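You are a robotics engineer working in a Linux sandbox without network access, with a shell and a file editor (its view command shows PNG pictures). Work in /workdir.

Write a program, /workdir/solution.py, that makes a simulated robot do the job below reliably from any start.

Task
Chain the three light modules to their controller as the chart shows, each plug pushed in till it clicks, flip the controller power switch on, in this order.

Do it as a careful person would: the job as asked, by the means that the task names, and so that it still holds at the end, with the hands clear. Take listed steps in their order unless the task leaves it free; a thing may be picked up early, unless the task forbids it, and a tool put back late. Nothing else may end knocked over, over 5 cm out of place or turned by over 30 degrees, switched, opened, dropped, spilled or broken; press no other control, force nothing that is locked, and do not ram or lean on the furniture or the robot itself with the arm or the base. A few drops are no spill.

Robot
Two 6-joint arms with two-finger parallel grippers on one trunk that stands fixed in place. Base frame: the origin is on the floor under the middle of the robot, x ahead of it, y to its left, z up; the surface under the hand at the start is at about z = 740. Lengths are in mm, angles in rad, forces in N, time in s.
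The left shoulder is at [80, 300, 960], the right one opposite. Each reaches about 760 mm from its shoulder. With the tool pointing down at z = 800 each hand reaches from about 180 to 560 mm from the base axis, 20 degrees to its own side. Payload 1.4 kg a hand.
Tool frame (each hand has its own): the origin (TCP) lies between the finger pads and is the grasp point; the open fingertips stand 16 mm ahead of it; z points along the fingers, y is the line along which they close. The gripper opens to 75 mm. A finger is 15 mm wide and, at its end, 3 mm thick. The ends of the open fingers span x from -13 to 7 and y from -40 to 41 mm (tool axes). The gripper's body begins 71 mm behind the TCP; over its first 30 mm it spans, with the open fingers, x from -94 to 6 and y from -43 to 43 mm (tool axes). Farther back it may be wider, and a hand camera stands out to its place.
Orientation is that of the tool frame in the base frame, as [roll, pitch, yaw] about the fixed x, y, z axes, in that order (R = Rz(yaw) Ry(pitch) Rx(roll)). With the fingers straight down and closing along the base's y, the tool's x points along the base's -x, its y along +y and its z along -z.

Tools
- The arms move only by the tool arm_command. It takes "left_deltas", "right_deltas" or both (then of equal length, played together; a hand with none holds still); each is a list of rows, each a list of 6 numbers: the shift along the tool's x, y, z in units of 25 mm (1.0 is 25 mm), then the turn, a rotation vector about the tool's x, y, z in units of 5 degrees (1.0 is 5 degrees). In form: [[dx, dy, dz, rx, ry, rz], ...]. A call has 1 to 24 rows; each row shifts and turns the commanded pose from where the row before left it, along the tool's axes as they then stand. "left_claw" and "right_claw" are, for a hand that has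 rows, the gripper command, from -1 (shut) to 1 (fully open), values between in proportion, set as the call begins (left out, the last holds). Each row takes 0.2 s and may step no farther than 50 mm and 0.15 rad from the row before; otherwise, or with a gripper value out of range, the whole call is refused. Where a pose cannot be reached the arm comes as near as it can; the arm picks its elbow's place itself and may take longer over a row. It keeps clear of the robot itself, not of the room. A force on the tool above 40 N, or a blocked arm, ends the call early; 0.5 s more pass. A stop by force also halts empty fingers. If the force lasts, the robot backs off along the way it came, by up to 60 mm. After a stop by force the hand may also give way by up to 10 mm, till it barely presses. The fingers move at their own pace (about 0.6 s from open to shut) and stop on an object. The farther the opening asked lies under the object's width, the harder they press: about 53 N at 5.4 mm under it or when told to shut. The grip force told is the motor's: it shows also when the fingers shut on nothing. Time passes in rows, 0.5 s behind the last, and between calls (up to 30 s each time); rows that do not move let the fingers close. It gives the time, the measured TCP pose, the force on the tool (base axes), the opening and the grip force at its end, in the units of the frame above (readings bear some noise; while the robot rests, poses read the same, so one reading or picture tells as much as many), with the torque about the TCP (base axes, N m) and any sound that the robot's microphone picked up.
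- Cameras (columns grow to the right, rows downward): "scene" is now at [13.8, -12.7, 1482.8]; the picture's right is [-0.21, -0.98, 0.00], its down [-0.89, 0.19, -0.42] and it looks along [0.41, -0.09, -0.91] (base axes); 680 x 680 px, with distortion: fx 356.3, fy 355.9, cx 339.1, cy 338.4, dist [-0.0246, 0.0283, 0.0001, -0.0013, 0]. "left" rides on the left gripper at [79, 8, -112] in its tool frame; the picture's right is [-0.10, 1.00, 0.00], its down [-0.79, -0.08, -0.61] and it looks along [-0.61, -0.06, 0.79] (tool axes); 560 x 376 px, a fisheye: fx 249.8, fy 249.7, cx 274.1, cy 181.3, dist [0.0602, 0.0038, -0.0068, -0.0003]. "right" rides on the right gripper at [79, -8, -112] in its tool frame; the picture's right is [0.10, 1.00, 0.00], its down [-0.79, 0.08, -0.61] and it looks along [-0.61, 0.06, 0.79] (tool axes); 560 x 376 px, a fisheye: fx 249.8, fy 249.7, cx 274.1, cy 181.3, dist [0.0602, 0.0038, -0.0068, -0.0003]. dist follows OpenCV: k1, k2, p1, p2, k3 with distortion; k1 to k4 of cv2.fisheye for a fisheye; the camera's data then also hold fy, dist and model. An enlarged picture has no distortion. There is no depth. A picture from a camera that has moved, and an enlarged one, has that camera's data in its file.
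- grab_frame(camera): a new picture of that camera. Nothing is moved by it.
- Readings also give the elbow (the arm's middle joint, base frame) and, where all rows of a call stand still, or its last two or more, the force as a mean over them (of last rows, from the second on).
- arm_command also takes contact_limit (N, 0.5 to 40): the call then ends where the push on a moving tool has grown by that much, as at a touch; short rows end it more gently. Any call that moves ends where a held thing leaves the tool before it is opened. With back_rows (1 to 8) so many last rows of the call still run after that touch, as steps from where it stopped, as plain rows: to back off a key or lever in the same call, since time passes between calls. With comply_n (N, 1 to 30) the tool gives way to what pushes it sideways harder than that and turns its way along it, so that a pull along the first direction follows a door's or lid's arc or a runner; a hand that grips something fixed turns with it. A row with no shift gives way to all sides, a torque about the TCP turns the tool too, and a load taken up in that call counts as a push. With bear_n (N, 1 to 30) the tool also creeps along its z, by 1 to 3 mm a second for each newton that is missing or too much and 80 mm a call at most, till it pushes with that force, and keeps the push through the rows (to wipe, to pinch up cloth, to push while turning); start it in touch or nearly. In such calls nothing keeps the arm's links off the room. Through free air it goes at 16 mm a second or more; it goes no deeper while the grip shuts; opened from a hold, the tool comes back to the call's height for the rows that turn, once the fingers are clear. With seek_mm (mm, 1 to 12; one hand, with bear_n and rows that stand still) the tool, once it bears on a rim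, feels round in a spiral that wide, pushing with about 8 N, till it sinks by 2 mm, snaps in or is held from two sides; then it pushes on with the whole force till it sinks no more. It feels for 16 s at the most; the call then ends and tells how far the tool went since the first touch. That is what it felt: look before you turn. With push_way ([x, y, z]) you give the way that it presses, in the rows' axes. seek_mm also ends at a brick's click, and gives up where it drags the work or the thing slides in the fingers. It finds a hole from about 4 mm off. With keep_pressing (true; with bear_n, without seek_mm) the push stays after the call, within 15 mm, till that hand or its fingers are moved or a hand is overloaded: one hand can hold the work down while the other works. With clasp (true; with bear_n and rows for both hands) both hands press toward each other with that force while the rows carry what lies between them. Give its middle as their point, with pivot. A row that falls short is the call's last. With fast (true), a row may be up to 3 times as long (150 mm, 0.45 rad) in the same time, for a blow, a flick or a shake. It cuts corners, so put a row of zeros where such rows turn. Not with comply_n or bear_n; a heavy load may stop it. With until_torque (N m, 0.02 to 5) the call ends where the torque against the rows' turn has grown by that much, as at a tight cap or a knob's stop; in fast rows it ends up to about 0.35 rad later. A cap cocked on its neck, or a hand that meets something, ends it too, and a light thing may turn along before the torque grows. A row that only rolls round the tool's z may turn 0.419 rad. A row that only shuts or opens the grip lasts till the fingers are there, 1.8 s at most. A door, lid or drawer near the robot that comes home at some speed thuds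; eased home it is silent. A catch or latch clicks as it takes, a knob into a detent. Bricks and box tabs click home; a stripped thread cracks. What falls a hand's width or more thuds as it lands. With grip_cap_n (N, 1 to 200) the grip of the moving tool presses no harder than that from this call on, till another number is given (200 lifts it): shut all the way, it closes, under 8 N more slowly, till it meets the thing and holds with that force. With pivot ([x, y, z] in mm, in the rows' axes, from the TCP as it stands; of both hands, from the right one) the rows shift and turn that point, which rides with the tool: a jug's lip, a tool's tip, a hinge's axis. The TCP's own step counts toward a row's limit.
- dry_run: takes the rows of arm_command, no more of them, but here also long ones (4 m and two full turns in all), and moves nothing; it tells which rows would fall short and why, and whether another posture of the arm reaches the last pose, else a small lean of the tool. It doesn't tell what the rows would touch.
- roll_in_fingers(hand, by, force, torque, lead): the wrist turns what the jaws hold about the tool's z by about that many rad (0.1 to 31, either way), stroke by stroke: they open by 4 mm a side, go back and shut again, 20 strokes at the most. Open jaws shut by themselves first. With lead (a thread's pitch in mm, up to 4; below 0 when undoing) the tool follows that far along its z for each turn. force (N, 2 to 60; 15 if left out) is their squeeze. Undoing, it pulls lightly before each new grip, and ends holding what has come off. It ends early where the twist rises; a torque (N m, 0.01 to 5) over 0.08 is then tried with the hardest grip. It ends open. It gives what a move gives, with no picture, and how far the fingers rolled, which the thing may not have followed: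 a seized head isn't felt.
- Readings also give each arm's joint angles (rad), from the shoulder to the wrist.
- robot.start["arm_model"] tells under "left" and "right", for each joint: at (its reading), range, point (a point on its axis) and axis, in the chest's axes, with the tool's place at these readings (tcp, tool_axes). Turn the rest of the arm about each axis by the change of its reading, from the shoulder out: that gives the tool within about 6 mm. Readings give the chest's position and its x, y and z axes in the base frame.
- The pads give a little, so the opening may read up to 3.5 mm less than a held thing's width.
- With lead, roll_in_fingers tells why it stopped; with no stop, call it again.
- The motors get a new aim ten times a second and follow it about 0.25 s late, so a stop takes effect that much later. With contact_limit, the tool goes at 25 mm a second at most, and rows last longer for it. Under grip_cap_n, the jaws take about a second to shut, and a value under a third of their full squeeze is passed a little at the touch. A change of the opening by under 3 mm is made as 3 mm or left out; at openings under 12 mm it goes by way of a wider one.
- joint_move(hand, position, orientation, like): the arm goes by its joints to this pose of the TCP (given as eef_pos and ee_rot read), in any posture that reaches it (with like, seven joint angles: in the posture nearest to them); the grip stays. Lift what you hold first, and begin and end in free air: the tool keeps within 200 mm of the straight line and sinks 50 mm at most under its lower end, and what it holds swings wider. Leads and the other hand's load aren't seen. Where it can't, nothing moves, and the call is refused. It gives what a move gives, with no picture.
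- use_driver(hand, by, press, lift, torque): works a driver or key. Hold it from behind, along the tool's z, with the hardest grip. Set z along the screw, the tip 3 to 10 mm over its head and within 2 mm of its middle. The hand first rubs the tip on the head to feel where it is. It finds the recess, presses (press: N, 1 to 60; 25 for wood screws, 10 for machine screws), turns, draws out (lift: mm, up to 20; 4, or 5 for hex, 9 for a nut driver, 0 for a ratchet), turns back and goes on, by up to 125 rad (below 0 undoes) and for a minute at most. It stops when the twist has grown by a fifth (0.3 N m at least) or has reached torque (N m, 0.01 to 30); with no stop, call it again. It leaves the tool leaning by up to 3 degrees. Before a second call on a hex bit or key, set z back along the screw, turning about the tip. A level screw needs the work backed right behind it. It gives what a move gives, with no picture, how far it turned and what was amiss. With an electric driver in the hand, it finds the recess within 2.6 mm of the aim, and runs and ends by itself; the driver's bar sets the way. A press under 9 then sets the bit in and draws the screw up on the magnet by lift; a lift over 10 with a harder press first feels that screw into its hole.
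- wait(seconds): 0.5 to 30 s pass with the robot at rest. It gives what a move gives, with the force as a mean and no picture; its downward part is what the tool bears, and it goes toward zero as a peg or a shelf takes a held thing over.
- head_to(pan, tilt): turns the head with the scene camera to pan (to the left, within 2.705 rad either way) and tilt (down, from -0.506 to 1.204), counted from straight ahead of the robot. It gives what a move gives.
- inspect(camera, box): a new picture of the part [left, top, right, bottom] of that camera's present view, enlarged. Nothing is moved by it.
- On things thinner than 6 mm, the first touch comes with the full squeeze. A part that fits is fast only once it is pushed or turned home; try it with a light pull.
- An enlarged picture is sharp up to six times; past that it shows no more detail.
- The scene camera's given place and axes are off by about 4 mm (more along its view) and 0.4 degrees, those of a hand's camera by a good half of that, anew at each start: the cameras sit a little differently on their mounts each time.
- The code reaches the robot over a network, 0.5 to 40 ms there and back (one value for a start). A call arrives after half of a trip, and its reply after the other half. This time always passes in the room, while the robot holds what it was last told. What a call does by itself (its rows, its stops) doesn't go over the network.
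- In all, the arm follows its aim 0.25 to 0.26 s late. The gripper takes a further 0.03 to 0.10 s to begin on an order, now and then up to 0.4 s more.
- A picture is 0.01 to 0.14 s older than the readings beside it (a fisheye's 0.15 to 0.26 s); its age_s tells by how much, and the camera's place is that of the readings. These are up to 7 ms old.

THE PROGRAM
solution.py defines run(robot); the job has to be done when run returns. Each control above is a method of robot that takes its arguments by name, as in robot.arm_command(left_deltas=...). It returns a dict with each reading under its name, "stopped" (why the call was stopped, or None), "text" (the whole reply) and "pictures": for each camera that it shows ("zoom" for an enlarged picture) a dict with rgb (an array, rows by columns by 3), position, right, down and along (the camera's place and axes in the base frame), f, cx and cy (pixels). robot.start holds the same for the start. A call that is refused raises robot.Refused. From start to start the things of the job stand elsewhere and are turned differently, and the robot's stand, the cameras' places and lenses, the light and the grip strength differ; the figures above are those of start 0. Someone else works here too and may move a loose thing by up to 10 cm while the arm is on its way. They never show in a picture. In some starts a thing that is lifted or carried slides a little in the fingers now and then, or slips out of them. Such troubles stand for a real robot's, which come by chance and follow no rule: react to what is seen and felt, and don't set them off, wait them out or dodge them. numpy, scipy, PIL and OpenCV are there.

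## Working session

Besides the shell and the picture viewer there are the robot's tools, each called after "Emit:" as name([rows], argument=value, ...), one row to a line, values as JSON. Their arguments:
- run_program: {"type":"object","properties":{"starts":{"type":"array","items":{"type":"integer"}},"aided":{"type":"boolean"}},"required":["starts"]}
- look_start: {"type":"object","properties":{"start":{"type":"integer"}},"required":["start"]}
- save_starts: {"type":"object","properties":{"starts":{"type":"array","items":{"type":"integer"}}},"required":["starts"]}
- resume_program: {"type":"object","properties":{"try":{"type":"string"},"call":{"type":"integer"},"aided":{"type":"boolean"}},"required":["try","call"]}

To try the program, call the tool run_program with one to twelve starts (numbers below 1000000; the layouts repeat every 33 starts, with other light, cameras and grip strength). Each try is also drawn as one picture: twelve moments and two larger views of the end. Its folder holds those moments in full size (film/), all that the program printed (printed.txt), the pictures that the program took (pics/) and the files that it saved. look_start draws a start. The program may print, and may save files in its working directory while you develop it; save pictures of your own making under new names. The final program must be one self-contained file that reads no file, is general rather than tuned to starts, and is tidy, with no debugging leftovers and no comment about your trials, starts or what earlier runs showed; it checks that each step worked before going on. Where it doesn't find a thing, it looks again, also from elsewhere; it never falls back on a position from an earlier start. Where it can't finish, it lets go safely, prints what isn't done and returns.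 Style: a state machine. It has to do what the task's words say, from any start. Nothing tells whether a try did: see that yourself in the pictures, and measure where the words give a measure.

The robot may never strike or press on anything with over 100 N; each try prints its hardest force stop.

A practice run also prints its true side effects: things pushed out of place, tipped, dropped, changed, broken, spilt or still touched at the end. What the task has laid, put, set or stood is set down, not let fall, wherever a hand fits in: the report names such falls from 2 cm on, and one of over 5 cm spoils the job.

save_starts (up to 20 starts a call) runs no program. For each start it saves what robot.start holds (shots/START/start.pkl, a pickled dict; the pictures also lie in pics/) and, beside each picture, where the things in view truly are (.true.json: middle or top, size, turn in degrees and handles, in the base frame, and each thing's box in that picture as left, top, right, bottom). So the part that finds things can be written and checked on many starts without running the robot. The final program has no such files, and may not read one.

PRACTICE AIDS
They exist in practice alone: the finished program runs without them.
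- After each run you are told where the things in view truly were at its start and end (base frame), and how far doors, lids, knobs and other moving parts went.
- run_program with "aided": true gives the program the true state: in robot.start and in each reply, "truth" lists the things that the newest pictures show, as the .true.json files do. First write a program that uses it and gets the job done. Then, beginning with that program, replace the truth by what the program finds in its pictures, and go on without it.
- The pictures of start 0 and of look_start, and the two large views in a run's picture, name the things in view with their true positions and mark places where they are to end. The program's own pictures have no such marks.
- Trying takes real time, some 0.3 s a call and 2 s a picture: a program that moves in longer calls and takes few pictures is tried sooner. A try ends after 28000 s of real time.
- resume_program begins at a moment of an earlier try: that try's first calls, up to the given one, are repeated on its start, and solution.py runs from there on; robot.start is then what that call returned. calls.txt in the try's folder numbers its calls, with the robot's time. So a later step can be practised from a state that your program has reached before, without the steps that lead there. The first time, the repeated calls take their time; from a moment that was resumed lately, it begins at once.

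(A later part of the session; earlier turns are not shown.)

```bash
cd /workdir; cat src/d_plan.py
```

```text
# ---------------------------------------------------------------- planning, in the bench frame (the rail frame at bench level)

PLUG_GRASP = shift(-9.5, 0, 10.5) @ tool(0, 38)       # the tool in the plug frame
PLUG_Z = 7.0
HANG = 190.0            # from the middle of the cord to the tips
SPREAD = 38.0           # from the middle line of a laid lead to each plug
CARRY_CLEARANCE = 42.0
RAIL_TOP = 88.0
BENCH_SPAN = (-790, 290)


def gripper_points():
    corners = np.array([[6.5, 14, 16], [-6, 14, 16], [-53, 25, -33], [-73, 43, -42], [-94, 43, -71], [-94, 43, -110]])
    edge = np.vstack([np.linspace(a, b, 5) for a, b in zip(corners, corners[1:])])
    rest = [[6, 43, -71], [6, 30, -35], [94, 23, -97], [94, 23, -127]]
    return np.vstack([edge, rest]) * np.array([[[1, 1, 1]], [[1, -1, 1]]])


GRIPPER = gripper_points().reshape(-1, 3)


def clears_rail(pose, margin=10.0, top=RAIL_TOP):
    x, _, z = apply(pose, GRIPPER).T
    return not np.any((x > -margin) & (z < top + margin))


def direction(degrees):
    return np.array([math.cos(math.radians(degrees)), math.sin(math.radians(degrees))])


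class Spot:
    """A place to lay a lead: the point between its tips, the way they face, and how unwelcome the place is."""

    def __init__(self, tips, facing, cost=0.0, spread=SPREAD):
        self.tips, self.facing, self.cost, self.spread = np.array(tips, float), facing, cost, spread

    def places(self, behind, across):
        return self.tips + cuboid(behind, across, [0])[:, :2] @ [-direction(self.facing), direction(self.facing + 90)]

    def plugs(self):
        return self.places(np.arange(5, 55, 8), (-self.spread, self.spread))

    def whole(self):
        return self.places(np.arange(0, HANG, 8), (-self.spread, 0, self.spread))

    def hold(self):
        return Hold(self.places([HANG - 8], [0])[0], self.facing + 90, self.facing, HANG)


class Hold:
    """A point to pinch a cord at, the cord's heading there, the side to which the latches will face when it hangs,
    and how far it will hang."""

    def __init__(self, point, heading, facing, hang, cost=0.0, line=None):
        self.point, self.heading, self.facing, self.hang, self.cost, self.line = point, heading, facing, hang, cost, line


def spots_before(y):
    """Spots from which plugs can be taken to the sockets round y."""
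    return [Spot([-17 - 0.9 * abs(facing), y + aside], facing, 0.6 * abs(aside) + 1.5 * abs(facing))
            for aside in (0, -25, 25, -50, 50) for facing in (0, -15, 15, -30, 30)]


def spare_spots():
    ys = np.arange(*BENCH_SPAN, 35)
    spots = [Spot([-17, y], 0) for y in ys] + [Spot([-125, y], facing, 15) for y in ys for facing in (90, -90)]
    return [spot for spot in spots if BENCH_SPAN[0] < spot.whole()[:, 1].min() and spot.whole()[:, 1].max() < BENCH_SPAN[1]]


class Carry:
    """One hand's way of lifting a lead by its cord and laying it down on a spot, latches up."""

    LEAN_COSTS = {12: 0, 0: 5, -15: 15, 24: 20, 36: 60}

    def __init__(self, hand, bench, link, hold, reverse, lean):
        self.hand, self.bench, self.link, self.hold = hand, bench, link, hold
        self.heading, self.lean = hold.heading + reverse, lean
        self.cost = hold.cost + self.LEAN_COSTS[lean]
        self.shoulder = apply(inverse(bench), hand.arm.points[0])[:2]
        self.grasp = self.pose(hold.point, 0, self.heading, 0)
        if hold.point[0] < BENCH_EDGE + 22:     # the outer finger has to close above the bench's edge
            self.grasp = nudged(self.grasp, np.r_[0.2 * bench[:3, 1], 0, 0, 0], apply(bench, [*hold.point, 0]))
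        self.lift = self.transit = self.lay = None

    def pose(self, point, height, heading, bank):
        """The fingertips at a point; the tool banks away from the shoulder about the cord, for reach."""
        bank *= math.sin(math.radians(bearing(point - self.shoulder) - heading))
        return (self.bench @ shift(*point, height) @ turn("z", heading) @ turn("x", bank) @ tool(0, self.lean)
                @ shift(-min(6, max(-6, self.lean / 4)), 0, -16))

    def can_grasp(self):
        return self.hand.arm.reaches([self.grasp, shift(z=70) @ self.grasp]) and clears_rail(inverse(self.bench) @ self.grasp)

    def price(self, spot, bank):
        return self.cost + spot.cost + 0.3 * bank

    def routed(self, spot, bank):
        """A copy with the lift, the transit and the laying down laid out; None if the arm cannot follow them.
        A lead that hangs unevenly needs more room than the bench's depth gives."""
        hang, ahead, least = self.hold.hang, direction(spot.facing), wrap(spot.facing - self.hold.facing)
        top, heading = hang + CARRY_CLEARANCE, self.heading + least
        if hang > HANG + 15 and abs(spot.facing) < 90 or not self.hand.arm.reaches([self.pose(spot.tips, hang - 8, heading, bank)]):
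            return None
        first, last = np.clip(self.hold.point, [-140, -np.inf], [-90, np.inf]), spot.tips - 50 * ahead
        carry = copy.copy(self)
        carry.cost = self.price(spot, bank)
        carry.spot, carry.bank = spot, bank  #DBG
        carry.lift = [self.pose(self.hold.point, 40, self.heading, 0), self.pose(first, top, self.heading, bank)]
        carry.lay = [self.pose(spot.tips - 35 * ahead, hang + 8, heading, bank)]
        carry.lay += [self.pose(spot.tips - (hang - 8) * math.sin(a) * ahead, 14 + (hang - 22) * math.cos(a), heading,
                                bank * (0.5 + 0.5 * math.cos(a))) for a in np.linspace(0, math.pi / 2, 7)]
        for swing in (least, least - math.copysign(360, least))[:len(self.link.open)]:
            carry.transit = [self.pose(first + part * (last - first), top, self.heading + part * swing, bank)
                             for part in np.linspace(0, 1, 7)[1:]]
            if self.hand.arm.reaches(carry.transit + carry.lift + carry.lay + [between(*carry.lift, 0.5)]):
                return carry if clears_rail(inverse(self.bench) @ carry.lay[-1]) else None
        return None


class Link:
    """A lead and the two sockets that it is to join."""

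    def __init__(self, colour, sockets):
        self.colour, self.sockets, self.open = colour, sockets, list(sockets)
        self.roll = 0       # in degrees, of a plug that was seen not to lie latch up
        self.spots = spots_before(np.mean(sockets))
        self.zone = Spot([0, np.mean(sockets)], 0, spread=(sockets[0] - sockets[1]) / 2).whole()


class Pick:
    """A plug to be taken to a socket, or one that sticks in it already."""

    def __init__(self, hand, link, plug, socket, sticking=False):
        self.hand, self.link, self.plug, self.socket, self.sticking = hand, link, plug, socket, sticking
        self.partner = None     # the lead's other plug, while that is loose too


def gap(points, others):
    return cdist(points, others).min() if len(others) else np.inf


class Planner:
    """Chooses the next thing to do from one look at the bench."""

    NO_WAY = 400.0

    def __init__(self, hands, bench, links, pictures):
        self.hands, self.bench, self.links = hands, bench, links
        view = TopView(pictures, bench @ shift(z=PLUG_Z), (-270, 0), (BENCH_SPAN[0] - 60, BENCH_SPAN[1] + 60))
        self.leads = {link: Lead(view, link.colour) for link in links}
        self.filled = [y for link in links for y in link.sockets if sits_in(pictures, link.colour, bench @ shift(0, y, -BENCH_Z))]
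        for link in links:
            if len(self.leads[link].plugs) > len(link.open):
                link.open = [y for y in link.sockets if y in link.open or y not in self.filled]
        self.loose = [link for link in links if len(link.open) == 2]
        self.lines = {link: self.line(link) for link in links if link.open}

    def line(self, link):
        """The cord's line from the plug that is home, or else from one on the bench."""
        lead = self.leads[link]
        ends = [np.array([-20, y]) for y in link.sockets if y not in link.open] or lead.plugs
        return lead.cord(*ends) if ends and len(lead.points) else np.empty((0, 2))

    def others(self, link, among):
        return np.vstack([np.empty((0, 2))] + [self.leads[other].points for other in among if other is not link])

    def has_room(self, link):
        return gap(link.zone, self.others(link, self.loose)) > 10

    def under(self, link, other):
        """Whether the other lead covers this one's cord somewhere."""
        line = self.lines[link]
        return other is not link and (self.leads[other].shows(line) & ~self.leads[link].shows(line)).sum() > 1

    def pinned(self, link):
        return any(self.under(link, other) and not self.under(other, link) for other in self.loose)

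    def next_pick(self):
        for link in sorted(self.links, key=lambda link: len(link.open)):
            plugs = self.leads[link].plugs
            sticking = [y for y in link.open if y in self.filled]
            if sticking and len(plugs) < len(link.open):
                return self.handed(link, shift(8 - TIP, sticking[0], -BENCH_Z), sticking[0], sticking=True)
            if link.open and len(plugs) == len(link.open) and not link.roll \
                    and (link not in self.loose or self.has_room(link) and not self.pinned(link)):
                picks = [self.pick(link, plug, socket) for plug, socket in zip(plugs, link.open)]
                if all(picks):
                    first, *rest = sorted(picks, key=lambda pick: -pick.plug[0, 3])
                    first.partner = rest[0] if rest else None
                    return first
        return None

    def pick(self, link, plug, socket):
        x, y, heading = plug
        pose = shift(x, y, PLUG_Z) @ turn("z", heading) @ shift(3)
        fingers = apply(pose, cuboid((-10, 0, 10), (-18, -12, 12, 18), [0]))[:, :2]
        plugged = cuboid(np.arange(-80, 0, 10), self.filled, [0]).reshape(-1, 3)[:, :2]
        if abs(heading) > 70 or abs(y - socket) > 130 or not clears_rail(pose @ PLUG_GRASP, 5) \
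                or gap(fingers, self.others(link, self.links)) < 4 or gap(fingers, plugged) < 15:
            return None
        return self.handed(link, pose, socket)

    def handed(self, link, pose, socket, sticking=False):
        stations = [pose, shift(z=90) @ pose] + [shift(depth - TIP, socket, -BENCH_Z) for depth in (-35, HOME_DEPTH)]
        for hand in sorted(self.hands, key=lambda hand: norm(hand.arm.points[0] - apply(self.bench, [0, socket, 0]))):
            if hand.arm.reaches([self.bench @ station @ PLUG_GRASP for station in stations]):
                return Pick(hand, link, self.bench @ pose, socket, sticking)
        return None

    def next_carry(self):
        """Fetches in a lead that hangs off the bench, or a lead's last plug. Else brings a lead before its sockets;
        failing that, out of another's way or nearer to them."""
        grasps = {link: self.grasps(link, self.holds(link)) for link in self.lines}
        for link in self.lines:
            spots = []
            if link not in self.loose:
                spots = spots_before(link.open[0])
            elif len(self.leads[link].plugs) < 2 and not self.pinned(link):
                spots = self.free(link, spare_spots())
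            if carry := self.carry(grasps[link], spots):
                return carry
        movable = [link for link in self.loose if not self.pinned(link)]
        direct = [self.carry(grasps[link], self.free(link, link.spots)) for link in movable if self.has_room(link)]
        if any(direct):
            return min(filter(None, direct), key=lambda carry: carry.cost)
        detours = [detour for link in movable for detour in self.detours(link, grasps[link])]
        return min(detours, key=lambda detour: detour[0], default=(0, None))[1]

    def holds(self, link):
        """A loose lead is best held in the middle, one that is plugged in just behind its free plug."""
        lead, line, others, holds = self.leads[link], self.lines[link], self.others(link, self.links), []
        if len(line) < 60:
            return holds
        headings = np.unwrap(bearing(ndimage.gaussian_filter1d(line, 6, axis=0, order=1, mode="nearest").T), period=360)
        inward = math.copysign(90, headings[-20] - headings[20]) + (180 if link.roll == 180 else 0)
        middle = len(line) // 2 if len(lead.plugs) == 2 else int(HANG - TIP)
        for i in range(middle % 15 + 15, len(line) - 8, 15):
            fingers = apply(shift(*line[i]) @ turn("z", headings[i]), cuboid((-8, 0, 8), (-15, -7, 7, 15), [0]))[:, :2]
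            room, overhang = gap(fingers, others), max(0, BENCH_EDGE + 10 - line[i, 0])
            if room < 4 or overhang > 20 or gap(line[[i]], [plug[:2] for plug in lead.plugs]) < 42 or not lead.shows(line[i - 8:i + 9]).all():
                continue
            cost, stretch = 4 * max(0, 18 - room) + 4 * overhang, line[max(0, i - 70):i + 70]
            if link in self.loose:
                aside = abs(i - middle)
                holds.append(Hold(line[i], headings[i], headings[i] + inward, HANG + min(aside, 45), cost + 1.5 * aside, stretch))
            elif i > 160:
                hang = min(len(line) - i + 13, 110) if lead.plugs else 110
                holds.append(Hold(line[i], headings[i], headings[i], hang, cost + len(line) - i, stretch))
        return holds

    def free(self, link, spots):
        others = self.others(link, self.links)
        return [spot for spot in spots if gap(spot.whole(), others) > 12 and gap(spot.plugs(), others) > 25]

    def grasps(self, link, holds):
        ways = itertools.product(self.hands, [self.bench], [link], holds, (0, 180), Carry.LEAN_COSTS)
        grasps = [carry for carry in itertools.starmap(Carry, ways) if carry.can_grasp()]
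        least = min((carry.cost for carry in grasps), default=0)
        return [carry for carry in grasps if carry.cost < least + 100]

    @staticmethod
    def carry(grasps, spots):
        """The most welcome carry from one of the grasps to one of the spots, or None."""
        options = sorted(itertools.product(grasps, spots, (0, 25, 45, 60)), key=lambda option: Carry.price(*option))
        return next(filter(None, itertools.starmap(Carry.routed, options)), None)

    def detours(self, link, grasps):
        """Carries to spare spots, each with what it adds to the work."""
        def price(carry):
            return carry.cost if carry else self.NO_WAY

        rest, expected = set(self.loose) - {link}, self.has_room(link)
        hindered = {other for other in rest if gap(other.zone, self.leads[link].points) < 30 or self.under(other, link)}
        waiting = {other for other in hindered if gap(other.zone, self.others(other, rest)) > 10}
        saved = price(self.carry(grasps, link.spots))
        for spot in self.free(link, spare_spots()) if hindered or expected else []:
            if first := self.carry(grasps, [spot]):
                second = self.carry(self.grasps(link, [spot.hold()]), link.spots)
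                blocked = set() if expected and second else {other for other in rest if gap(other.zone, spot.whole()) < 35}
                useful = waiting - blocked or expected and second
                yield first.cost + price(second) - saved / 2 + 100 * len(blocked) + (0 if useful else self.NO_WAY), first
```

```bash
cd /workdir; cat src/e_job.py
```

```text
# ---------------------------------------------------------------- the job

VIEWPOINTS = ((0.0, 1.05), (-0.3, 1.0), (0.3, 1.0))     # pan and tilt of the head
PUSHES = (16, 28, 36, 46, 46)
PUSH_DIP = 11.0         # degrees; the push then runs from the pads to the tip and does not pitch the plug
PITCHES = [turn("y", degrees) for degrees in (4, -4, 8, -8, 13, -13)]
DOWN = np.array([0.0, 0.0, -1.0])
PLUG_OPENING = 34.0
CORD_OPENING = 24.0
MOST_SETBACKS = 6
MOST_CARRIES = 14


class State(enum.Enum):
    ORIENT = enum.auto()
    SURVEY = enum.auto()
    PINCH = enum.auto()
    CARRY = enum.auto()
    PICK = enum.auto()
    ALIGN = enum.auto()
    PUSH = enum.auto()
    RELEASE = enum.auto()
    SWITCH = enum.auto()
    RECOVER = enum.auto()
    FINISH = enum.auto()


def require(condition, trouble):
    if not condition:
        raise Setback(trouble)


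def d6(T): return np.r_[T[:3, 3], np.degrees(rotvec(T))]  #DBG
np.set_printoptions(precision=1, suppress=True, linewidth=200)  #DBG


class Job:
    """Each state is the method of its name; it returns the next state."""

    def __init__(self, robot):
        self.robot = robot
        self.hands = [Hand(robot, side) for side in ("left", "right")]
        self.viewpoints = itertools.cycle(VIEWPOINTS)
        self.scene = self.rail = self.bench = None
        self.links = []
        self.plan = self.hand = None    # the carry or pick under way, and its hand
        self.held = None                # the plug in the tool frame
        self.socket = None              # the socket's mouth, as the hand's camera sees it
        self.way_down = []              # poses that set down what the hand holds
        self.switched_on = False
        self.setbacks = self.carries = self.entries = 0

    def say(self, *a):  #DBG
        h = self.hand  #DBG
        print('  ', *a, '' if h is None else '| #%d op%.1f %s %s' % (self.robot.calls, h.reading('opening'), (h.reply['stopped'] or '')[:55], ' '.join(l for l in h.reply['text'].splitlines() if l.startswith('heard'))))  #DBG

    def work(self):
        state = State.ORIENT
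        state = getattr(self, 'resumed', state)  #DBG
        while state:
            try:
                dump(self, state)  #DBG
                state = getattr(self, state.name.lower())()
            except (Setback, self.robot.Refused) as trouble:
                print(f"{state.name.lower()}: {trouble}")
                self.setbacks += 1
                state = State.RECOVER if state is not State.RECOVER else State.FINISH

    def park(self):
        for hand in self.hands:
            if not hand.parked:
                hand.swing(PARK)
                hand.parked = True

    def zoom(self, points):
        return Picture(self.robot.inspect(camera="scene", box=self.scene.box(points))["pictures"]["zoom"])

    def bench_pictures(self):
        return [self.zoom(cuboid((260, 640), (y - 210, y + 210), [BENCH_HEIGHT])) for y in (300, -80, -460)]

    def orient(self):
        self.park()
        pan, tilt = next(self.viewpoints)
        self.robot.head_to(pan=pan, tilt=tilt)
        self.scene = Picture(self.robot.grab_frame(camera="scene")["pictures"]["scene"])
        rail = find_rail(self.bench_pictures())
        require(rail is not None, "the modules are not in view")
        self.rail, self.bench = rail, rail @ shift(z=BENCH_Z)
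        if not self.links:
            colours = read_chart(self.zoom(apply(self.bench, cuboid((200, 350), (-560, -20), (0, 260)))))
            require(colours, "the chart cannot be read")
            self.links = [Link(colour, sockets) for colour, sockets in zip(colours, LINKS)]
        return State.SURVEY

    def survey(self):
        self.park()
        planner = Planner(self.hands, self.bench, self.links, self.bench_pictures())
        TOPS.append(planner.leads[self.links[0]].view.rgb[::-1, ::-1].copy()); cv2.putText(TOPS[-1], str(self.robot.calls), (5, 30), 0, 1, (0, 0, 0), 2); cv2.imwrite('top.png', np.vstack(TOPS)[..., ::-1])  #DBG
        print('  ', [(l.colour[0], np.round(planner.leads[l].plugs).astype(int).tolist()) for l in self.links if l.open], planner.filled)  #DBG
        if not any(link.open for link in self.links):
            return State.SWITCH
        self.plan = planner.next_pick() or (planner.next_carry() if self.carries < MOST_CARRIES else None)
        require(self.plan, "no lead can be taken as they lie")
        self.hand = self.plan.hand
        return State.PICK if isinstance(self.plan, Pick) else State.PINCH

    def pinch(self):
        hand, carry = self.hand, self.plan
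        hold, colour = carry.hold, carry.link.colour
        print('  ', colour, hand.side, 'at', hold.point, 'facing %d hang %d lean %d bank %d cost %d ->' % (wrap(hold.facing), hold.hang, carry.lean, carry.bank, carry.cost), carry.spot.tips, carry.spot.facing)  #DBG
        hand.swing(hand.arm.posture(shift(z=110) @ carry.grasp), opening=CORD_OPENING)
        require(hand.approach(shift(z=40) @ carry.grasp, DOWN), "the hand did not get above the cord")
        plane = self.bench @ shift(z=CORD_RADIUS)
        move, share = find_cord(hand.look(apply(plane, [*hold.point, 0]), 110), colour, hold.line, plane, 35)
        require(share > 0.55, "the cord is not where it was")
        grasp = shift(*plane[:3, :2] @ move) @ carry.grasp
        hand.line(shift(z=20) @ grasp @ hand.lag, shift(z=-12) @ grasp @ hand.lag, step=8)
        z0 = d6(inverse(grasp) @ hand.pose)[:3]  #DBG
        hand.set_opening(0)
        self.say('cord', move, round(share, 2), 'down', z0)  #DBG
        self.way_down = [shift(z=10) @ grasp]
        require(hand.line(shift(z=45) @ grasp, step=10) and self.holds_cord(), "the fingers missed the cord")
        return State.CARRY

    def holds_cord(self):
        """Whether the cord shows at the fingertips, as wide as it is from that near."""
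        hand = self.hand
        tips = apply(hand.pose, [0, 0, 14])
        picture = hand.look(tips, 30)
        width = 2 * CORD_RADIUS * picture.scale(tips)
        mask = colour_mask(picture.rgb, self.plan.link.colour).astype(np.uint8)
        wide = cv2.morphologyEx(mask, cv2.MORPH_OPEN, disc(int(0.8 * width)))
        self.say('cord gap %.1f' % (gap(picture.project([tips]), np.argwhere(wide)[:, ::-1]) / width))  #DBG
        return 0.2 < hand.reading("opening") < 6 and gap(picture.project([tips]), np.argwhere(wide)[:, ::-1]) < 3 * width

    def carry(self):
        hand, carry = self.hand, self.plan
        self.carries += 1
        carry.link.roll = 0
        self.way_down = carry.lift[::-1] + self.way_down
        require(hand.line(*carry.lift, step=15), "the lift was stopped")
        self.zoom(hand.pose[:3, 3] + cuboid((-130, 130), (-130, 130), (-230, 0)))  #DBG
        self.way_down = carry.lay
        require(hand.line(*carry.transit, step=20), "the carry was stopped")
        require(self.holds_cord(), "the cord slipped out of the fingers")
        self.way_down = carry.lay[-1:]
        require(hand.line(*carry.lay, step=14), "the laying down was stopped")
        self.let_go(CORD_OPENING)
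        return State.SURVEY

    def let_go(self, opening):
        hand = self.hand
        hand.set_opening(opening)
        self.way_down = []
        back = hand.aim @ shift(z=-35)
        hand.line(back, shift(z=70) @ back, step=15)

    def hover(self, pick):
        """Brings the open fingers over a plug. Gives the plug's pose, provided that its latch is up."""
        self.hand = hand = pick.hand
        link, plug = pick.link, pick.plug
        hand.swing(hand.arm.posture(shift(z=90) @ plug @ PLUG_GRASP), opening=PLUG_OPENING)
        for height, reach in ((50, 42), (20, 12)):
            require(hand.approach(shift(z=height) @ plug @ PLUG_GRASP, DOWN), "the hand did not get above the plug")
            picture = hand.look(plug[:3, 3], 20 + reach)
            fits = {roll: PLUG.fit(picture, link.colour, plug @ turn("x", roll), reach) for roll in ROLLS}
            roll = max(ROLLS, key=lambda roll: fits[roll][1] + (0.02 if roll == 0 else 0))
            plug, share = fits[roll][0] @ turn("x", -roll), fits[roll][1]
            self.say('plug', d6(inverse(pick.plug) @ plug), ' '.join('%.2f' % fits[r][1] for r in ROLLS)) if height < 25 or share < .8 else 0  #DBG
            require(share > 0.45, "the plug is not where it was")
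        link.roll = roll if share > 0.7 and not pick.sticking else 0
        require(not link.roll, "the plug does not lie latch up")
        return plug

    def pick(self):
        pick = self.plan
        print('  ', pick.link.colour, pick.hand.side, 'to', pick.socket, 'STICKING' * pick.sticking)  #DBG
        if pick.partner:
            self.hover(pick.partner)
            self.hand.line(shift(z=60) @ self.hand.aim)
            if self.hand is not pick.hand:
                self.park()
        plug, hand = self.hover(pick), pick.hand
        for _ in range(3):
            hand.approach(plug @ PLUG_GRASP, DOWN, 15)
            plug, share = PLUG.fit(hand.look(plug[:3, 3], 35), pick.link.colour, plug, 10)
            require(share > 0.45, "the plug is not between the fingers")
            miss = apply(inverse(plug), hand.pose[:3, 3]) - PLUG_GRASP[:3, 3]
            self.say('miss', miss, round(share, 2))  #DBG
            if (abs(miss) < (3, 4, 2.5)).all():
                break
        hand.set_opening(0)
        require(12 < hand.reading("opening") < 18, "the fingers did not close on the plug's sides")
        self.held = inverse(hand.pose) @ plug
        self.held[1, 3] = hand.clicks = self.entries = 0
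        self.socket = self.rail @ shift(y=pick.socket)
        if not pick.sticking:
            lifted = shift(*self.rail[:3, :3] @ [min(0, -30 - self.tip()[0, 3]), 0, 22]) @ hand.aim
            self.way_down = [self.tool_at(-40), lifted, shift(z=-18) @ lifted]
            require(hand.line(lifted, step=10), "the lift was stopped")
            hand.lag = np.eye(4)
            require(hand.approach(self.tool_at(-30), self.socket[:3, 0]), "the plug did not get before its socket")
        self.measure(25)
        return State.ALIGN

    def tip(self):
        """The plug's tip in the socket's frame."""
        return inverse(self.socket) @ self.hand.pose @ self.held @ shift(TIP)

    def tool_at(self, depth):
        """The tool's pose with the plug in line with the socket and its tip that deep in it."""
        return self.socket @ shift(depth - TIP) @ inverse(self.held)

    def measure(self, reach=8):
        """Finds the plug in the fingers and its socket in the same pictures."""
        hand, y = self.hand, self.plan.socket
        require(hand.reading("opening") > 10, "the plug slipped out of the fingers")
        close = hand.look(apply(hand.pose @ self.held, [8, 0, 0]), 35)
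        plug, share = HELD_PLUG.fit(close, self.plan.link.colour, hand.pose @ self.held, 8, (0.1, 5), PITCHES)
        s1 = share  #DBG
        require(share > 0.35, "the plug is not seen in the fingers")
        self.held = inverse(hand.pose) @ plug
        rail = self.socket @ shift(y=-y)
        seated = [rail @ shift(HOME_DEPTH - TIP, other) for link in self.links for other in link.sockets if other not in link.open]
        hiding = [apply(pose, solid) for pose in seated + [plug] for solid in PLUG.solids]
        hiding += [apply(hand.pose @ shift(y=self.held[1, 3]), solid) for solid in hand.fingers()]
        wide = hand.look_at(apply(rail, cuboid([0], (y - 135, y + 135) if y else (-220, 30), (-20, 30))))
        rail, share = fit_rail([wide, close], rail, self.socket[:3, 3], (0.06, 10), reach, hiding)
        require(share > 0.45, "the socket is not in view")
        self.socket = rail @ shift(y=y)
        self.say('tip', d6(self.tip()), '%.2f %.2f' % (s1, share), 'H', d6(inverse(self.held) @ frame(PLUG_GRASP[:3, :3].T))[:5] if reach > 8 or self.tip()[0, 3] > 5 else '')  #DBG

    def align(self):
        hand = self.hand
        self.entries += 1
        for _ in range(12 if self.entries < 4 else 0):
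            tip = self.tip()
            depth, off, askew = tip[0, 3], abs(tip[1:3, 3]).max(), np.degrees(norm(rotvec(tip)))
            if depth > 5 or depth > -0.8 and off < 1.7:
                return State.PUSH
            if depth > -8 and off < 1.3 and askew < 3:
                hand.line(self.tool_at(5) @ hand.lag, step=3)
            else:
                hand.approach(self.tool_at(-4 if depth > -15 and off < 6 else -10), self.socket[:3, 0])
            self.measure()
        raise Setback("the plug did not find its socket")

    def push(self):
        """The plug is home when it has clicked, or when hard pushes leave it at full depth."""
        hand, full = self.hand, 0
        for force in PUSHES:
            line = self.socket @ shift(9) @ turn("y", PUSH_DIP)
            hand.press(self.tool_at(9), line[:3, 3], line[:3, 0], force)
            self.measure()
            depth = self.tip()[0, 3]
            full = full + 1 if depth > HOME_DEPTH - 0.7 else 0
            if hand.clicks and depth > HOME_DEPTH - 3 or full > 2:
                self.plan.link.open.remove(self.plan.socket)
                return State.RELEASE
            if depth < 1.5:
                hand.approach(self.tool_at(-10), self.socket[:3, 0])
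                self.measure()
                return State.ALIGN
        self.way_down = []
        raise Setback("the plug does not click")

    def release(self):
        self.hand.line(self.hand.pose, step=5)
        self.let_go(PLUG_OPENING)
        return State.SURVEY

    def switch(self):
        self.park()
        rocker = self.rail @ SWITCH
        self.hand = hand = min(self.hands, key=lambda hand: norm(hand.arm.points[0] - rocker[:3, 3]))

        def fingertip(height, ahead, lean):
            point = apply(rocker, [ahead - 11, 0, 2.5 + height])
            return frame(self.rail[:3, :3], point) @ tool(0, lean) @ shift(-6, 0, -16)

        lean = next((lean for lean in (20, 28, 36) if hand.arm.reaches([fingertip(height, 0, lean) for height in (0, 100)])), 44)
        hand.swing(hand.arm.posture(fingertip(100, 0, lean)), opening=0)
        for ahead, force in ((0, 10), (0, 18), (-3, 28), (3, 28), (0, 38)):
            for height, reach in ((35, 25), (12, 10)):
                require(hand.approach(fingertip(height, ahead, lean), DOWN), "the hand did not get above the switch")
                rocker, share = ROCKER.fit(hand.look(rocker[:3, 3], 25 + reach), "red", rocker, reach, (0.05, 10))
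                self.say('rocker', lean, d6(inverse(self.rail @ SWITCH) @ rocker), round(share, 2))  #DBG
                require(share > 0.4, "the switch is not in view")
            hand.clicks = 0
            hand.line(fingertip(-4, ahead, lean) @ hand.lag, step=4)
            self.say('touch')  #DBG
            if not hand.clicks:
                hand.press(hand.pose, apply(hand.pose, [6, 0, 16]), DOWN, force)
                self.say('press', force)  #DBG
            hand.line(shift(z=40) @ hand.aim, step=10)
            self.switched_on = lamp_is_lit(hand.look(rocker[:3, 3] + self.rail[:3, :3] @ LAMP, 20))
            if self.switched_on:
                hand.line(shift(z=60) @ hand.aim)
                self.park()
                return State.FINISH
        raise Setback("the switch does not flip")

    def recover(self):
        """Sets down what the hand may hold, and takes the hand away."""
        if self.hand and not self.hand.parked:
            if self.way_down:
                self.hand.line(*self.way_down, step=12)
            self.let_go(PLUG_OPENING)
        return State.ORIENT if self.setbacks < MOST_SETBACKS else State.FINISH

    def finish(self):
        for link in self.links:
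            if link.open:
                print(f"Not done: {len(link.open)} of the {link.colour} lead's plugs.")
        if not self.switched_on:
            print("Not done: the controller is not switched on.")
        return None


def run(robot):
    Job(robot).work()
```

```bash
cd /workdir; grep -v '^ *$' runs/027_start2/printed.txt | cut -c1-200 | head -150; ls runs/027_start2 | head -100 | tr '\n' ' '
```

```text
ORIENT 0
SURVEY 8
   [('y', [[-159, -227, 76], [-61, -255, 74]]), ('b', [[-168, -447, -100], [-51, -458, -90]]), ('r', [[-65, 40, 92], [-165, 35, 92]])] []
   red right at [-112.3 -105. ] facing 90 hang 190 lean 12 bank 25 cost 7 -> [ -17. -720.] 0
   cord [-7. -4.] 0.79 down [ 1.  -1.   9.1] | #17 op2.9  
   cord gap 1.8 | #19 op2.9  
   cord gap 1.5 | #24 op2.8  
SURVEY 28
   [('y', [[-159, -227, 76], [-61, -254, 76]]), ('b', [[-168, -447, -100], [-51, -458, -90]]), ('r', [[-73, -719, -24], [-60, -763, 8]])] []
   blue right at [-109.4 -315.4] facing -73 hang 205 lean 36 bank 60 cost 120 -> [-17.  85.] 0
   cord [-9. -8.] 0.62 down [ 7.1  1.  10.1] | #37 op2.4  
   cord gap 1.5 | #39 op2.4  
   cord gap 1.4 | #44 op2.2  
SURVEY 48
   [('y', [[-159, -227, 76], [-61, -254, 74]]), ('b', [[-69, 111, -20], [-128, 0, -28]]), ('r', [[-73, -719, -24], [-60, -763, 8]])] []
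   red right at [-210.  -730.5] facing 3 hang 190 lean 12 bank 25 cost 7 -> [ -17. -460.] 0
   cord [ 6. 10.] 0.78 down [1.1 1.6 6.9] | #58 op2.8  
   cord gap 1.8 | #60 op2.9  
   cord gap 1.7 | #64 op3.0  
SURVEY 68
   [('y', [[-159, -227, 76], [-61, -254, 74]]), ('b', [[-69, 111, -20], [-128, 0, -28]]), ('r', [[-74, -404, 6], [-61, -495, 14]])] []
   red right to -515 
   plug [ -0.7  -3.6 -19.2  -0.    1.6   2.5] 0.96 0.91 0.57 0.72 | #77 op34.0  
   plug [ -1.3  -4.2 -18.5   0.4   1.1   2.8] 0.99 0.92 0.53 0.64 | #83 op34.0  
   miss [-0.8 -0.2  2. ] 0.95 | #85 op33.9  
   tip [-36.2  -1.6  23.5  -0.4  -1.7  -1.4] 1.00 0.92 H [-8.5 -0.  12.1 -0.1 -0.6] | #90 op15.0  
   tip [-10.1   0.8  -0.4  -0.3  -0.1  -0.4] 0.77 0.91 H  | #93 op15.0  
   tip [-3.3  0.5  0.   0.1 -0.2  0.3] 0.77 0.90 H  | #96 op15.0  
   tip [ 2.9  0.  -0.  -0.   0.3 -0. ] 0.77 0.89 H  | #99 op15.0  
   tip [ 8.1  0.2  0.  -0.2 -0.1 -0.2] 0.78 0.89 H [-8.6 -0.  12.2 -0.  -0.5] | #102 op15.0  
   tip [13.5  0.9  0.1 -0.4 -1.2  0.3] 0.77 0.83 H [-8.8 -0.3 12.   0.1 -0.4] | #105 op15.0  heard: snap
SURVEY 108
   [('y', [[-159, -227, 76], [-61, -254, 74]]), ('b', [[-69, 111, -20], [-128, 1, -28]]), ('r', [[-71, -401, 16]])] [-515]
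   red right to -405 
   plug [ -1.2  -3.9 -19.2   0.3   1.5   2.7] 0.95 0.90 0.57 0.72 | #117 op34.0  
   miss [-5.5  3.4  1.8] 0.96 | #119 op33.9  
   miss [-0.5  1.4  1.4] 0.93 | #121 op34.0  
   tip [-32.9   0.   24.   -0.   -2.5  -0.7] 0.99 0.82 H [-7.5 -0.2 12.2  0.  -0.9] | #126 op15.1  
   tip [-10.    1.   -0.2  -0.    0.2  -0.7] 1.00 0.86 H  | #129 op15.1  
   tip [-4.3  2.3 -0.4 -0.2  0.1  0.1] 1.00 0.87 H  | #132 op15.1  
   tip [-4.   0.2 -0.6 -0.1  0.2  0.2] 1.00 0.87 H  | #135 op15.1  
   tip [ 2.8  0.2  0.1 -0.   0.   0.1] 0.99 0.88 H  | #138 op15.1  
   tip [ 9.3  0.2  0.1  0.2 -0.7  0.3] 0.99 0.88 H [-7.  -0.2 12.1 -0.2 -0.8] | #141 op15.0  
   tip [13.1  0.3  0.2  0.3 -1.   0.1] 0.97 0.86 H [-7.4 -0.1 12.4 -0.2 -1. ] | #144 op15.0  heard: snap
SURVEY 147
   [('y', [[-159, -227, 76], [-61, -254, 74]]), ('b', [[-69, 111, -20], [-128, 0, -28]])] [-405, -515]
   blue left at [-224.6  119.1] facing -18 hang 190 lean 12 bank 0 cost 34 -> [-17.  85.] 0
   cord [12. -4.] 1.0 down [2.  1.  6.1] | #157 op0.0  
   cord gap 5.5 | #159 op0.0  
pinch: the fingers missed the cord
RECOVER 159
ORIENT 162
SURVEY 169
   [('y', [[-159, -227, 76], [-61, -254, 74]]), ('b', [[-68, 111, -20], [-128, 0, -28]])] [-405, -515]
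   blue left at [-224.2  119.2] facing -19 hang 190 lean 12 bank 0 cost 32 -> [-17.  85.] 0
   cord [12. -6.] 1.0 down [1.8 0.9 5.1] | #178 op2.2  
pinch: the fingers missed the cord
RECOVER 179
ORIENT 182
SURVEY 189
   [('y', [[-163, -225, 76], [-62, -252, 74]]), ('b', [[-76, 123, -24], [-122, 4, -32]])] [-405, -515]
   yellow right at [-149.1 -378.7] facing 79 hang 190 lean 12 bank 25 cost 7 -> [ -17. -720.] 0
   cord [-7.  5.] 0.98 down [-0.5 -0.4  1.5] | #197 op3.0  
   cord gap 1.7 | #199 op3.0  
   cord gap 1.5 | #203 op3.0  
SURVEY 207
   [('y', [[-67, -664, 8], [-58, -794, 2]]), ('b', [[-76, 123, -24], [-122, 4, -32]])] [-405, -515]
   blue left at [-228.7  125. ] facing -8 hang 190 lean 12 bank 60 cost 83 -> [ -17. -235.] 0
   cord [  4. -11.] 0.68 down [-0.5  2.7 -3. ] | #217 op0.0  
   cord gap 4.5 | #219 op0.0  
pinch: the fingers missed the cord
RECOVER 219
ORIENT 222
SURVEY 229
   [('y', [[-65, -657, 10], [-56, -784, 2]]), ('b', [[-76, 120, -24], [-122, 1, -30]])] [-405, -515]
   blue left at [-227.6  121.3] facing -9 hang 190 lean 12 bank 60 cost 79 -> [ -17. -235.] 0
   cord [  5. -12.] 0.78 down [ 0.3  0.6 -1.6] | #238 op0.0  
   cord gap 5.1 | #240 op0.0  
pinch: the fingers missed the cord
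RECOVER 240
ORIENT 243
SURVEY 250
   [('y', [[-65, -657, 10], [-56, -785, 2]]), ('b', [[-71, 115, -22], [-120, -2, -30]])] [-405, -515]
   blue left at [-221.8  116.9] facing -8 hang 190 lean 12 bank 60 cost 56 -> [ -17. -235.] 0
   cord [10. -7.] 0.99 down [1.8 1.7 5.4] | #259 op0.0  
   cord gap 6.0 | #261 op0.0  
pinch: the fingers missed the cord
RECOVER 261
ORIENT 264
SURVEY 271
   [('y', [[-67, -664, 8], [-58, -794, 2]]), ('b', [[-70, 122, -22], [-121, 3, -30]])] [-405, -515]
   blue left at [-224.1  124.4] facing -11 hang 190 lean 12 bank 60 cost 65 -> [ -17. -235.] 0
   cord [  4. -11.] 0.76 down [-0.7  1.1 -2.5] | #280 op0.0  
   cord gap 4.2 | #282 op0.0  
pinch: the fingers missed the cord
RECOVER 282
Not done: 2 of the yellow lead's plugs.
Not done: 2 of the blue lead's plugs.
Not done: the controller is not switched on.
calls.txt film film.png pics printed.txt solution.py st_000_ORIENT.pkl st_008_SURVEY.pkl st_011_PINCH.pkl st_019_CARRY.pkl st_028_SURVEY.pkl st_032_PINCH.pkl st_039_CARRY.pkl st_048_SURVEY.pkl st_053_PINCH.pkl st_060_CARRY.pkl st_068_SURVEY.pkl st_072_PICK.pkl st_090_ALIGN.pkl st_099_PUSH.pkl st_105_RELEASE.pkl st_108_SURVEY.pkl st_112_PICK.pkl st_126_ALIGN.pkl st_138_PUSH.pkl st_144_RELEASE.pkl st_147_SURVEY.pkl st_151_PINCH.pkl st_159_RECOVER.pkl st_162_ORIENT.pkl st_169_SURVEY.pkl st_172_PINCH.pkl st_179_RECOVER.pkl st_182_ORIENT.pkl st_189_SURVEY.pkl st_192_PINCH.pkl st_199_CARRY.pkl st_207_SURVEY.pkl st_211_PINCH.pkl st_219_RECOVER.pkl st_222_ORIENT.pkl st_229_SURVEY.pkl st_232_PINCH.pkl st_240_RECOVER.pkl st_243_ORIENT.pkl st_250_SURVEY.pkl st_253_PINCH.pkl st_261_RECOVER.pkl st_264_ORIENT.pkl st_271_SURVEY.pkl st_274_PINCH.pkl st_282_RECOVER.pkl st_285_FINISH.pkl top.png 
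```

```bash
cd /workdir; sed -n 148,182p runs/027_start2/calls.txt | cut -c1-260; ls runs/027_start2/pics | tr '\n' ' ' | cut -c1-2500; cat dev/pic.py; cd dev; python3 pic.py 027_start2 3 0.6 155 159 176 215 219 261
```

```text
148 210.2 s arm_command
149 210.2 s inspect
150 210.3 s inspect
151 210.3 s inspect
152 216.9 s arm_command
153 219.4 s arm_command
154 221.9 s arm_command
155 221.9 s inspect
156 224.5 s arm_command
157 225.8 s arm_command
158 227.9 s arm_command
159 227.9 s inspect
160 229.3 s arm_command
161 230.6 s arm_command
162 232.9 s arm_command
163 238.2 s arm_command
164 240.8 s arm_command
165 241.9 s head_to
166 242.0 s grab_frame
167 242.0 s inspect
168 242.0 s inspect
169 242.1 s inspect
170 242.3 s inspect
171 242.4 s inspect
172 242.4 s inspect
173 249.0 s arm_command
174 251.5 s arm_command
175 254.0 s arm_command
176 254.0 s inspect
177 256.6 s arm_command
178 257.9 s arm_command
179 259.6 s arm_command
180 260.5 s arm_command
181 262.0 s arm_command
182 264.3 s arm_command
000_left.json 000_left.png 000_right.json 000_right.png 000_scene.json 000_scene.png 005_scene.json 005_scene.png 006_zoom.json 006_zoom.png 007_zoom.json 007_zoom.png 008_zoom.json 008_zoom.png 009_zoom.json 009_zoom.png 010_zoom.json 010_zoom.png 011_zoom.json 011_zoom.png 012_zoom.json 012_zoom.png 017_zoom.json 017_zoom.png 022_zoom.json 022_zoom.png 025_zoom.json 025_zoom.png 029_zoom.json 029_zoom.png 037_zoom.json 037_zoom.png 038_zoom.json 038_zoom.png 039_zoom.json 039_zoom.png 043_zoom.json 043_zoom.png 048_zoom.json 048_zoom.png 051_zoom.json 051_zoom.png 055_zoom.json 055_zoom.png 065_zoom.json 065_zoom.png 066_zoom.json 066_zoom.png 067_zoom.json 067_zoom.png 071_zoom.json 071_zoom.png 076_zoom.json 076_zoom.png 078_zoom.json 078_zoom.png 081_zoom.json 081_zoom.png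 088_zoom.json 088_zoom.png 089_zoom.json 089_zoom.png 090_zoom.json 090_zoom.png 094_zoom.json 094_zoom.png 096_zoom.json 096_zoom.png 101_zoom.json 101_zoom.png 103_zoom.json 103_zoom.png 105_zoom.json 105_zoom.png 110_zoom.json 110_zoom.png 111_zoom.json 111_zoom.png 113_zoom.json 113_zoom.png 114_zoom.json 114_zoom.png 117_zoom.json 117_zoom.png 118_zoom.json 118_zoom.png 120_zoom.json 120_zoom.png 121_zoom.json 121_zoom.png 123_zoom.json 123_zoom.png 124_zoom.json 124_zoom.png 127_zoom.json 127_zoom.png 128_zoom.json 128_zoom.png 134_zoom.json 134_zoom.png 135_zoom.json 135_zoom.png 136_zoom.json 136_zoom.png 139_zoom.json 139_zoom.png 142_zoom.json 142_zoom.png 144_zoom.json 144_zoom.png 146_zoom.json 146_zoom.png 150_zoom.json 150_zoom.png 151_zoom.json 151_zoom.png 154_zoom.json 154_zoom.png 155_zoom.json 155_zoom.png 157_zoom.json 157_zoom.png 158_zoom.json 158_zoom.png 160_zoom.json 160_zoom.png 161_zoom.json 161_zoom.png 163_zoom.json 163_zoom.png 164_zoom.json 164_zoom.png 166_zoom.json 166_zoom.png 167_zoom.json 167_zoom.png 170_zoom.json 170_zoom.png 171_zoom.json 171_zoom.png 176_zoom.json 176_zoom.png 177_zoom.json 177_zoom.png 178_zoom.json 178_zoom.png 183_zoom.json 183_zoom.png 187_zoom.json 187_zoom.png 196_scene.json 196_scene.png 197_zoom.json 197_zoom.png 198_zoom.json 198_zoom.png 199_zoom.json 199_zoom.png 200_zoom.json 200_zoom.png 201_zoom.json 201_zoom.png 202_zoom.json 202_zoom.png 206_zoom.json 206_zoom.png 218_scene.json 218_scene.png 219_zoom.json 219_zoom.png 220_zoom.json 220_zoom.png 221_zoom.json 221_zoom.png 222_zoom.json 222_zoom.png 223_zoom.json 223_zoom.png 224_zoom.json 224_zoom.png 227_zoom.json 227_zoom.png 231_zoom.json 231_zoom.png 234_zo
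"""python3 dev/pic.py run cols scale call... -> v/m.png"""
import sys,glob,os
def files(run):
    calls=[int(l.split()[0]) for l in open(run+'/calls.txt') if 'inspect' in l]
    fs=sorted(glob.glob(run+'/pics/*_zoom.png'),key=lambda f:int(os.path.basename(f).split('_')[0]))
    return dict(zip(calls[len(calls)-len(fs):],fs))
if __name__=='__main__':
    from mont import mont
    run='/workdir/runs/'+sys.argv[1]; F=files(run)
    mont([F[int(c)] for c in sys.argv[4:]],'/workdir/v/m.png',int(sys.argv[2]),float(sys.argv[3]))
```

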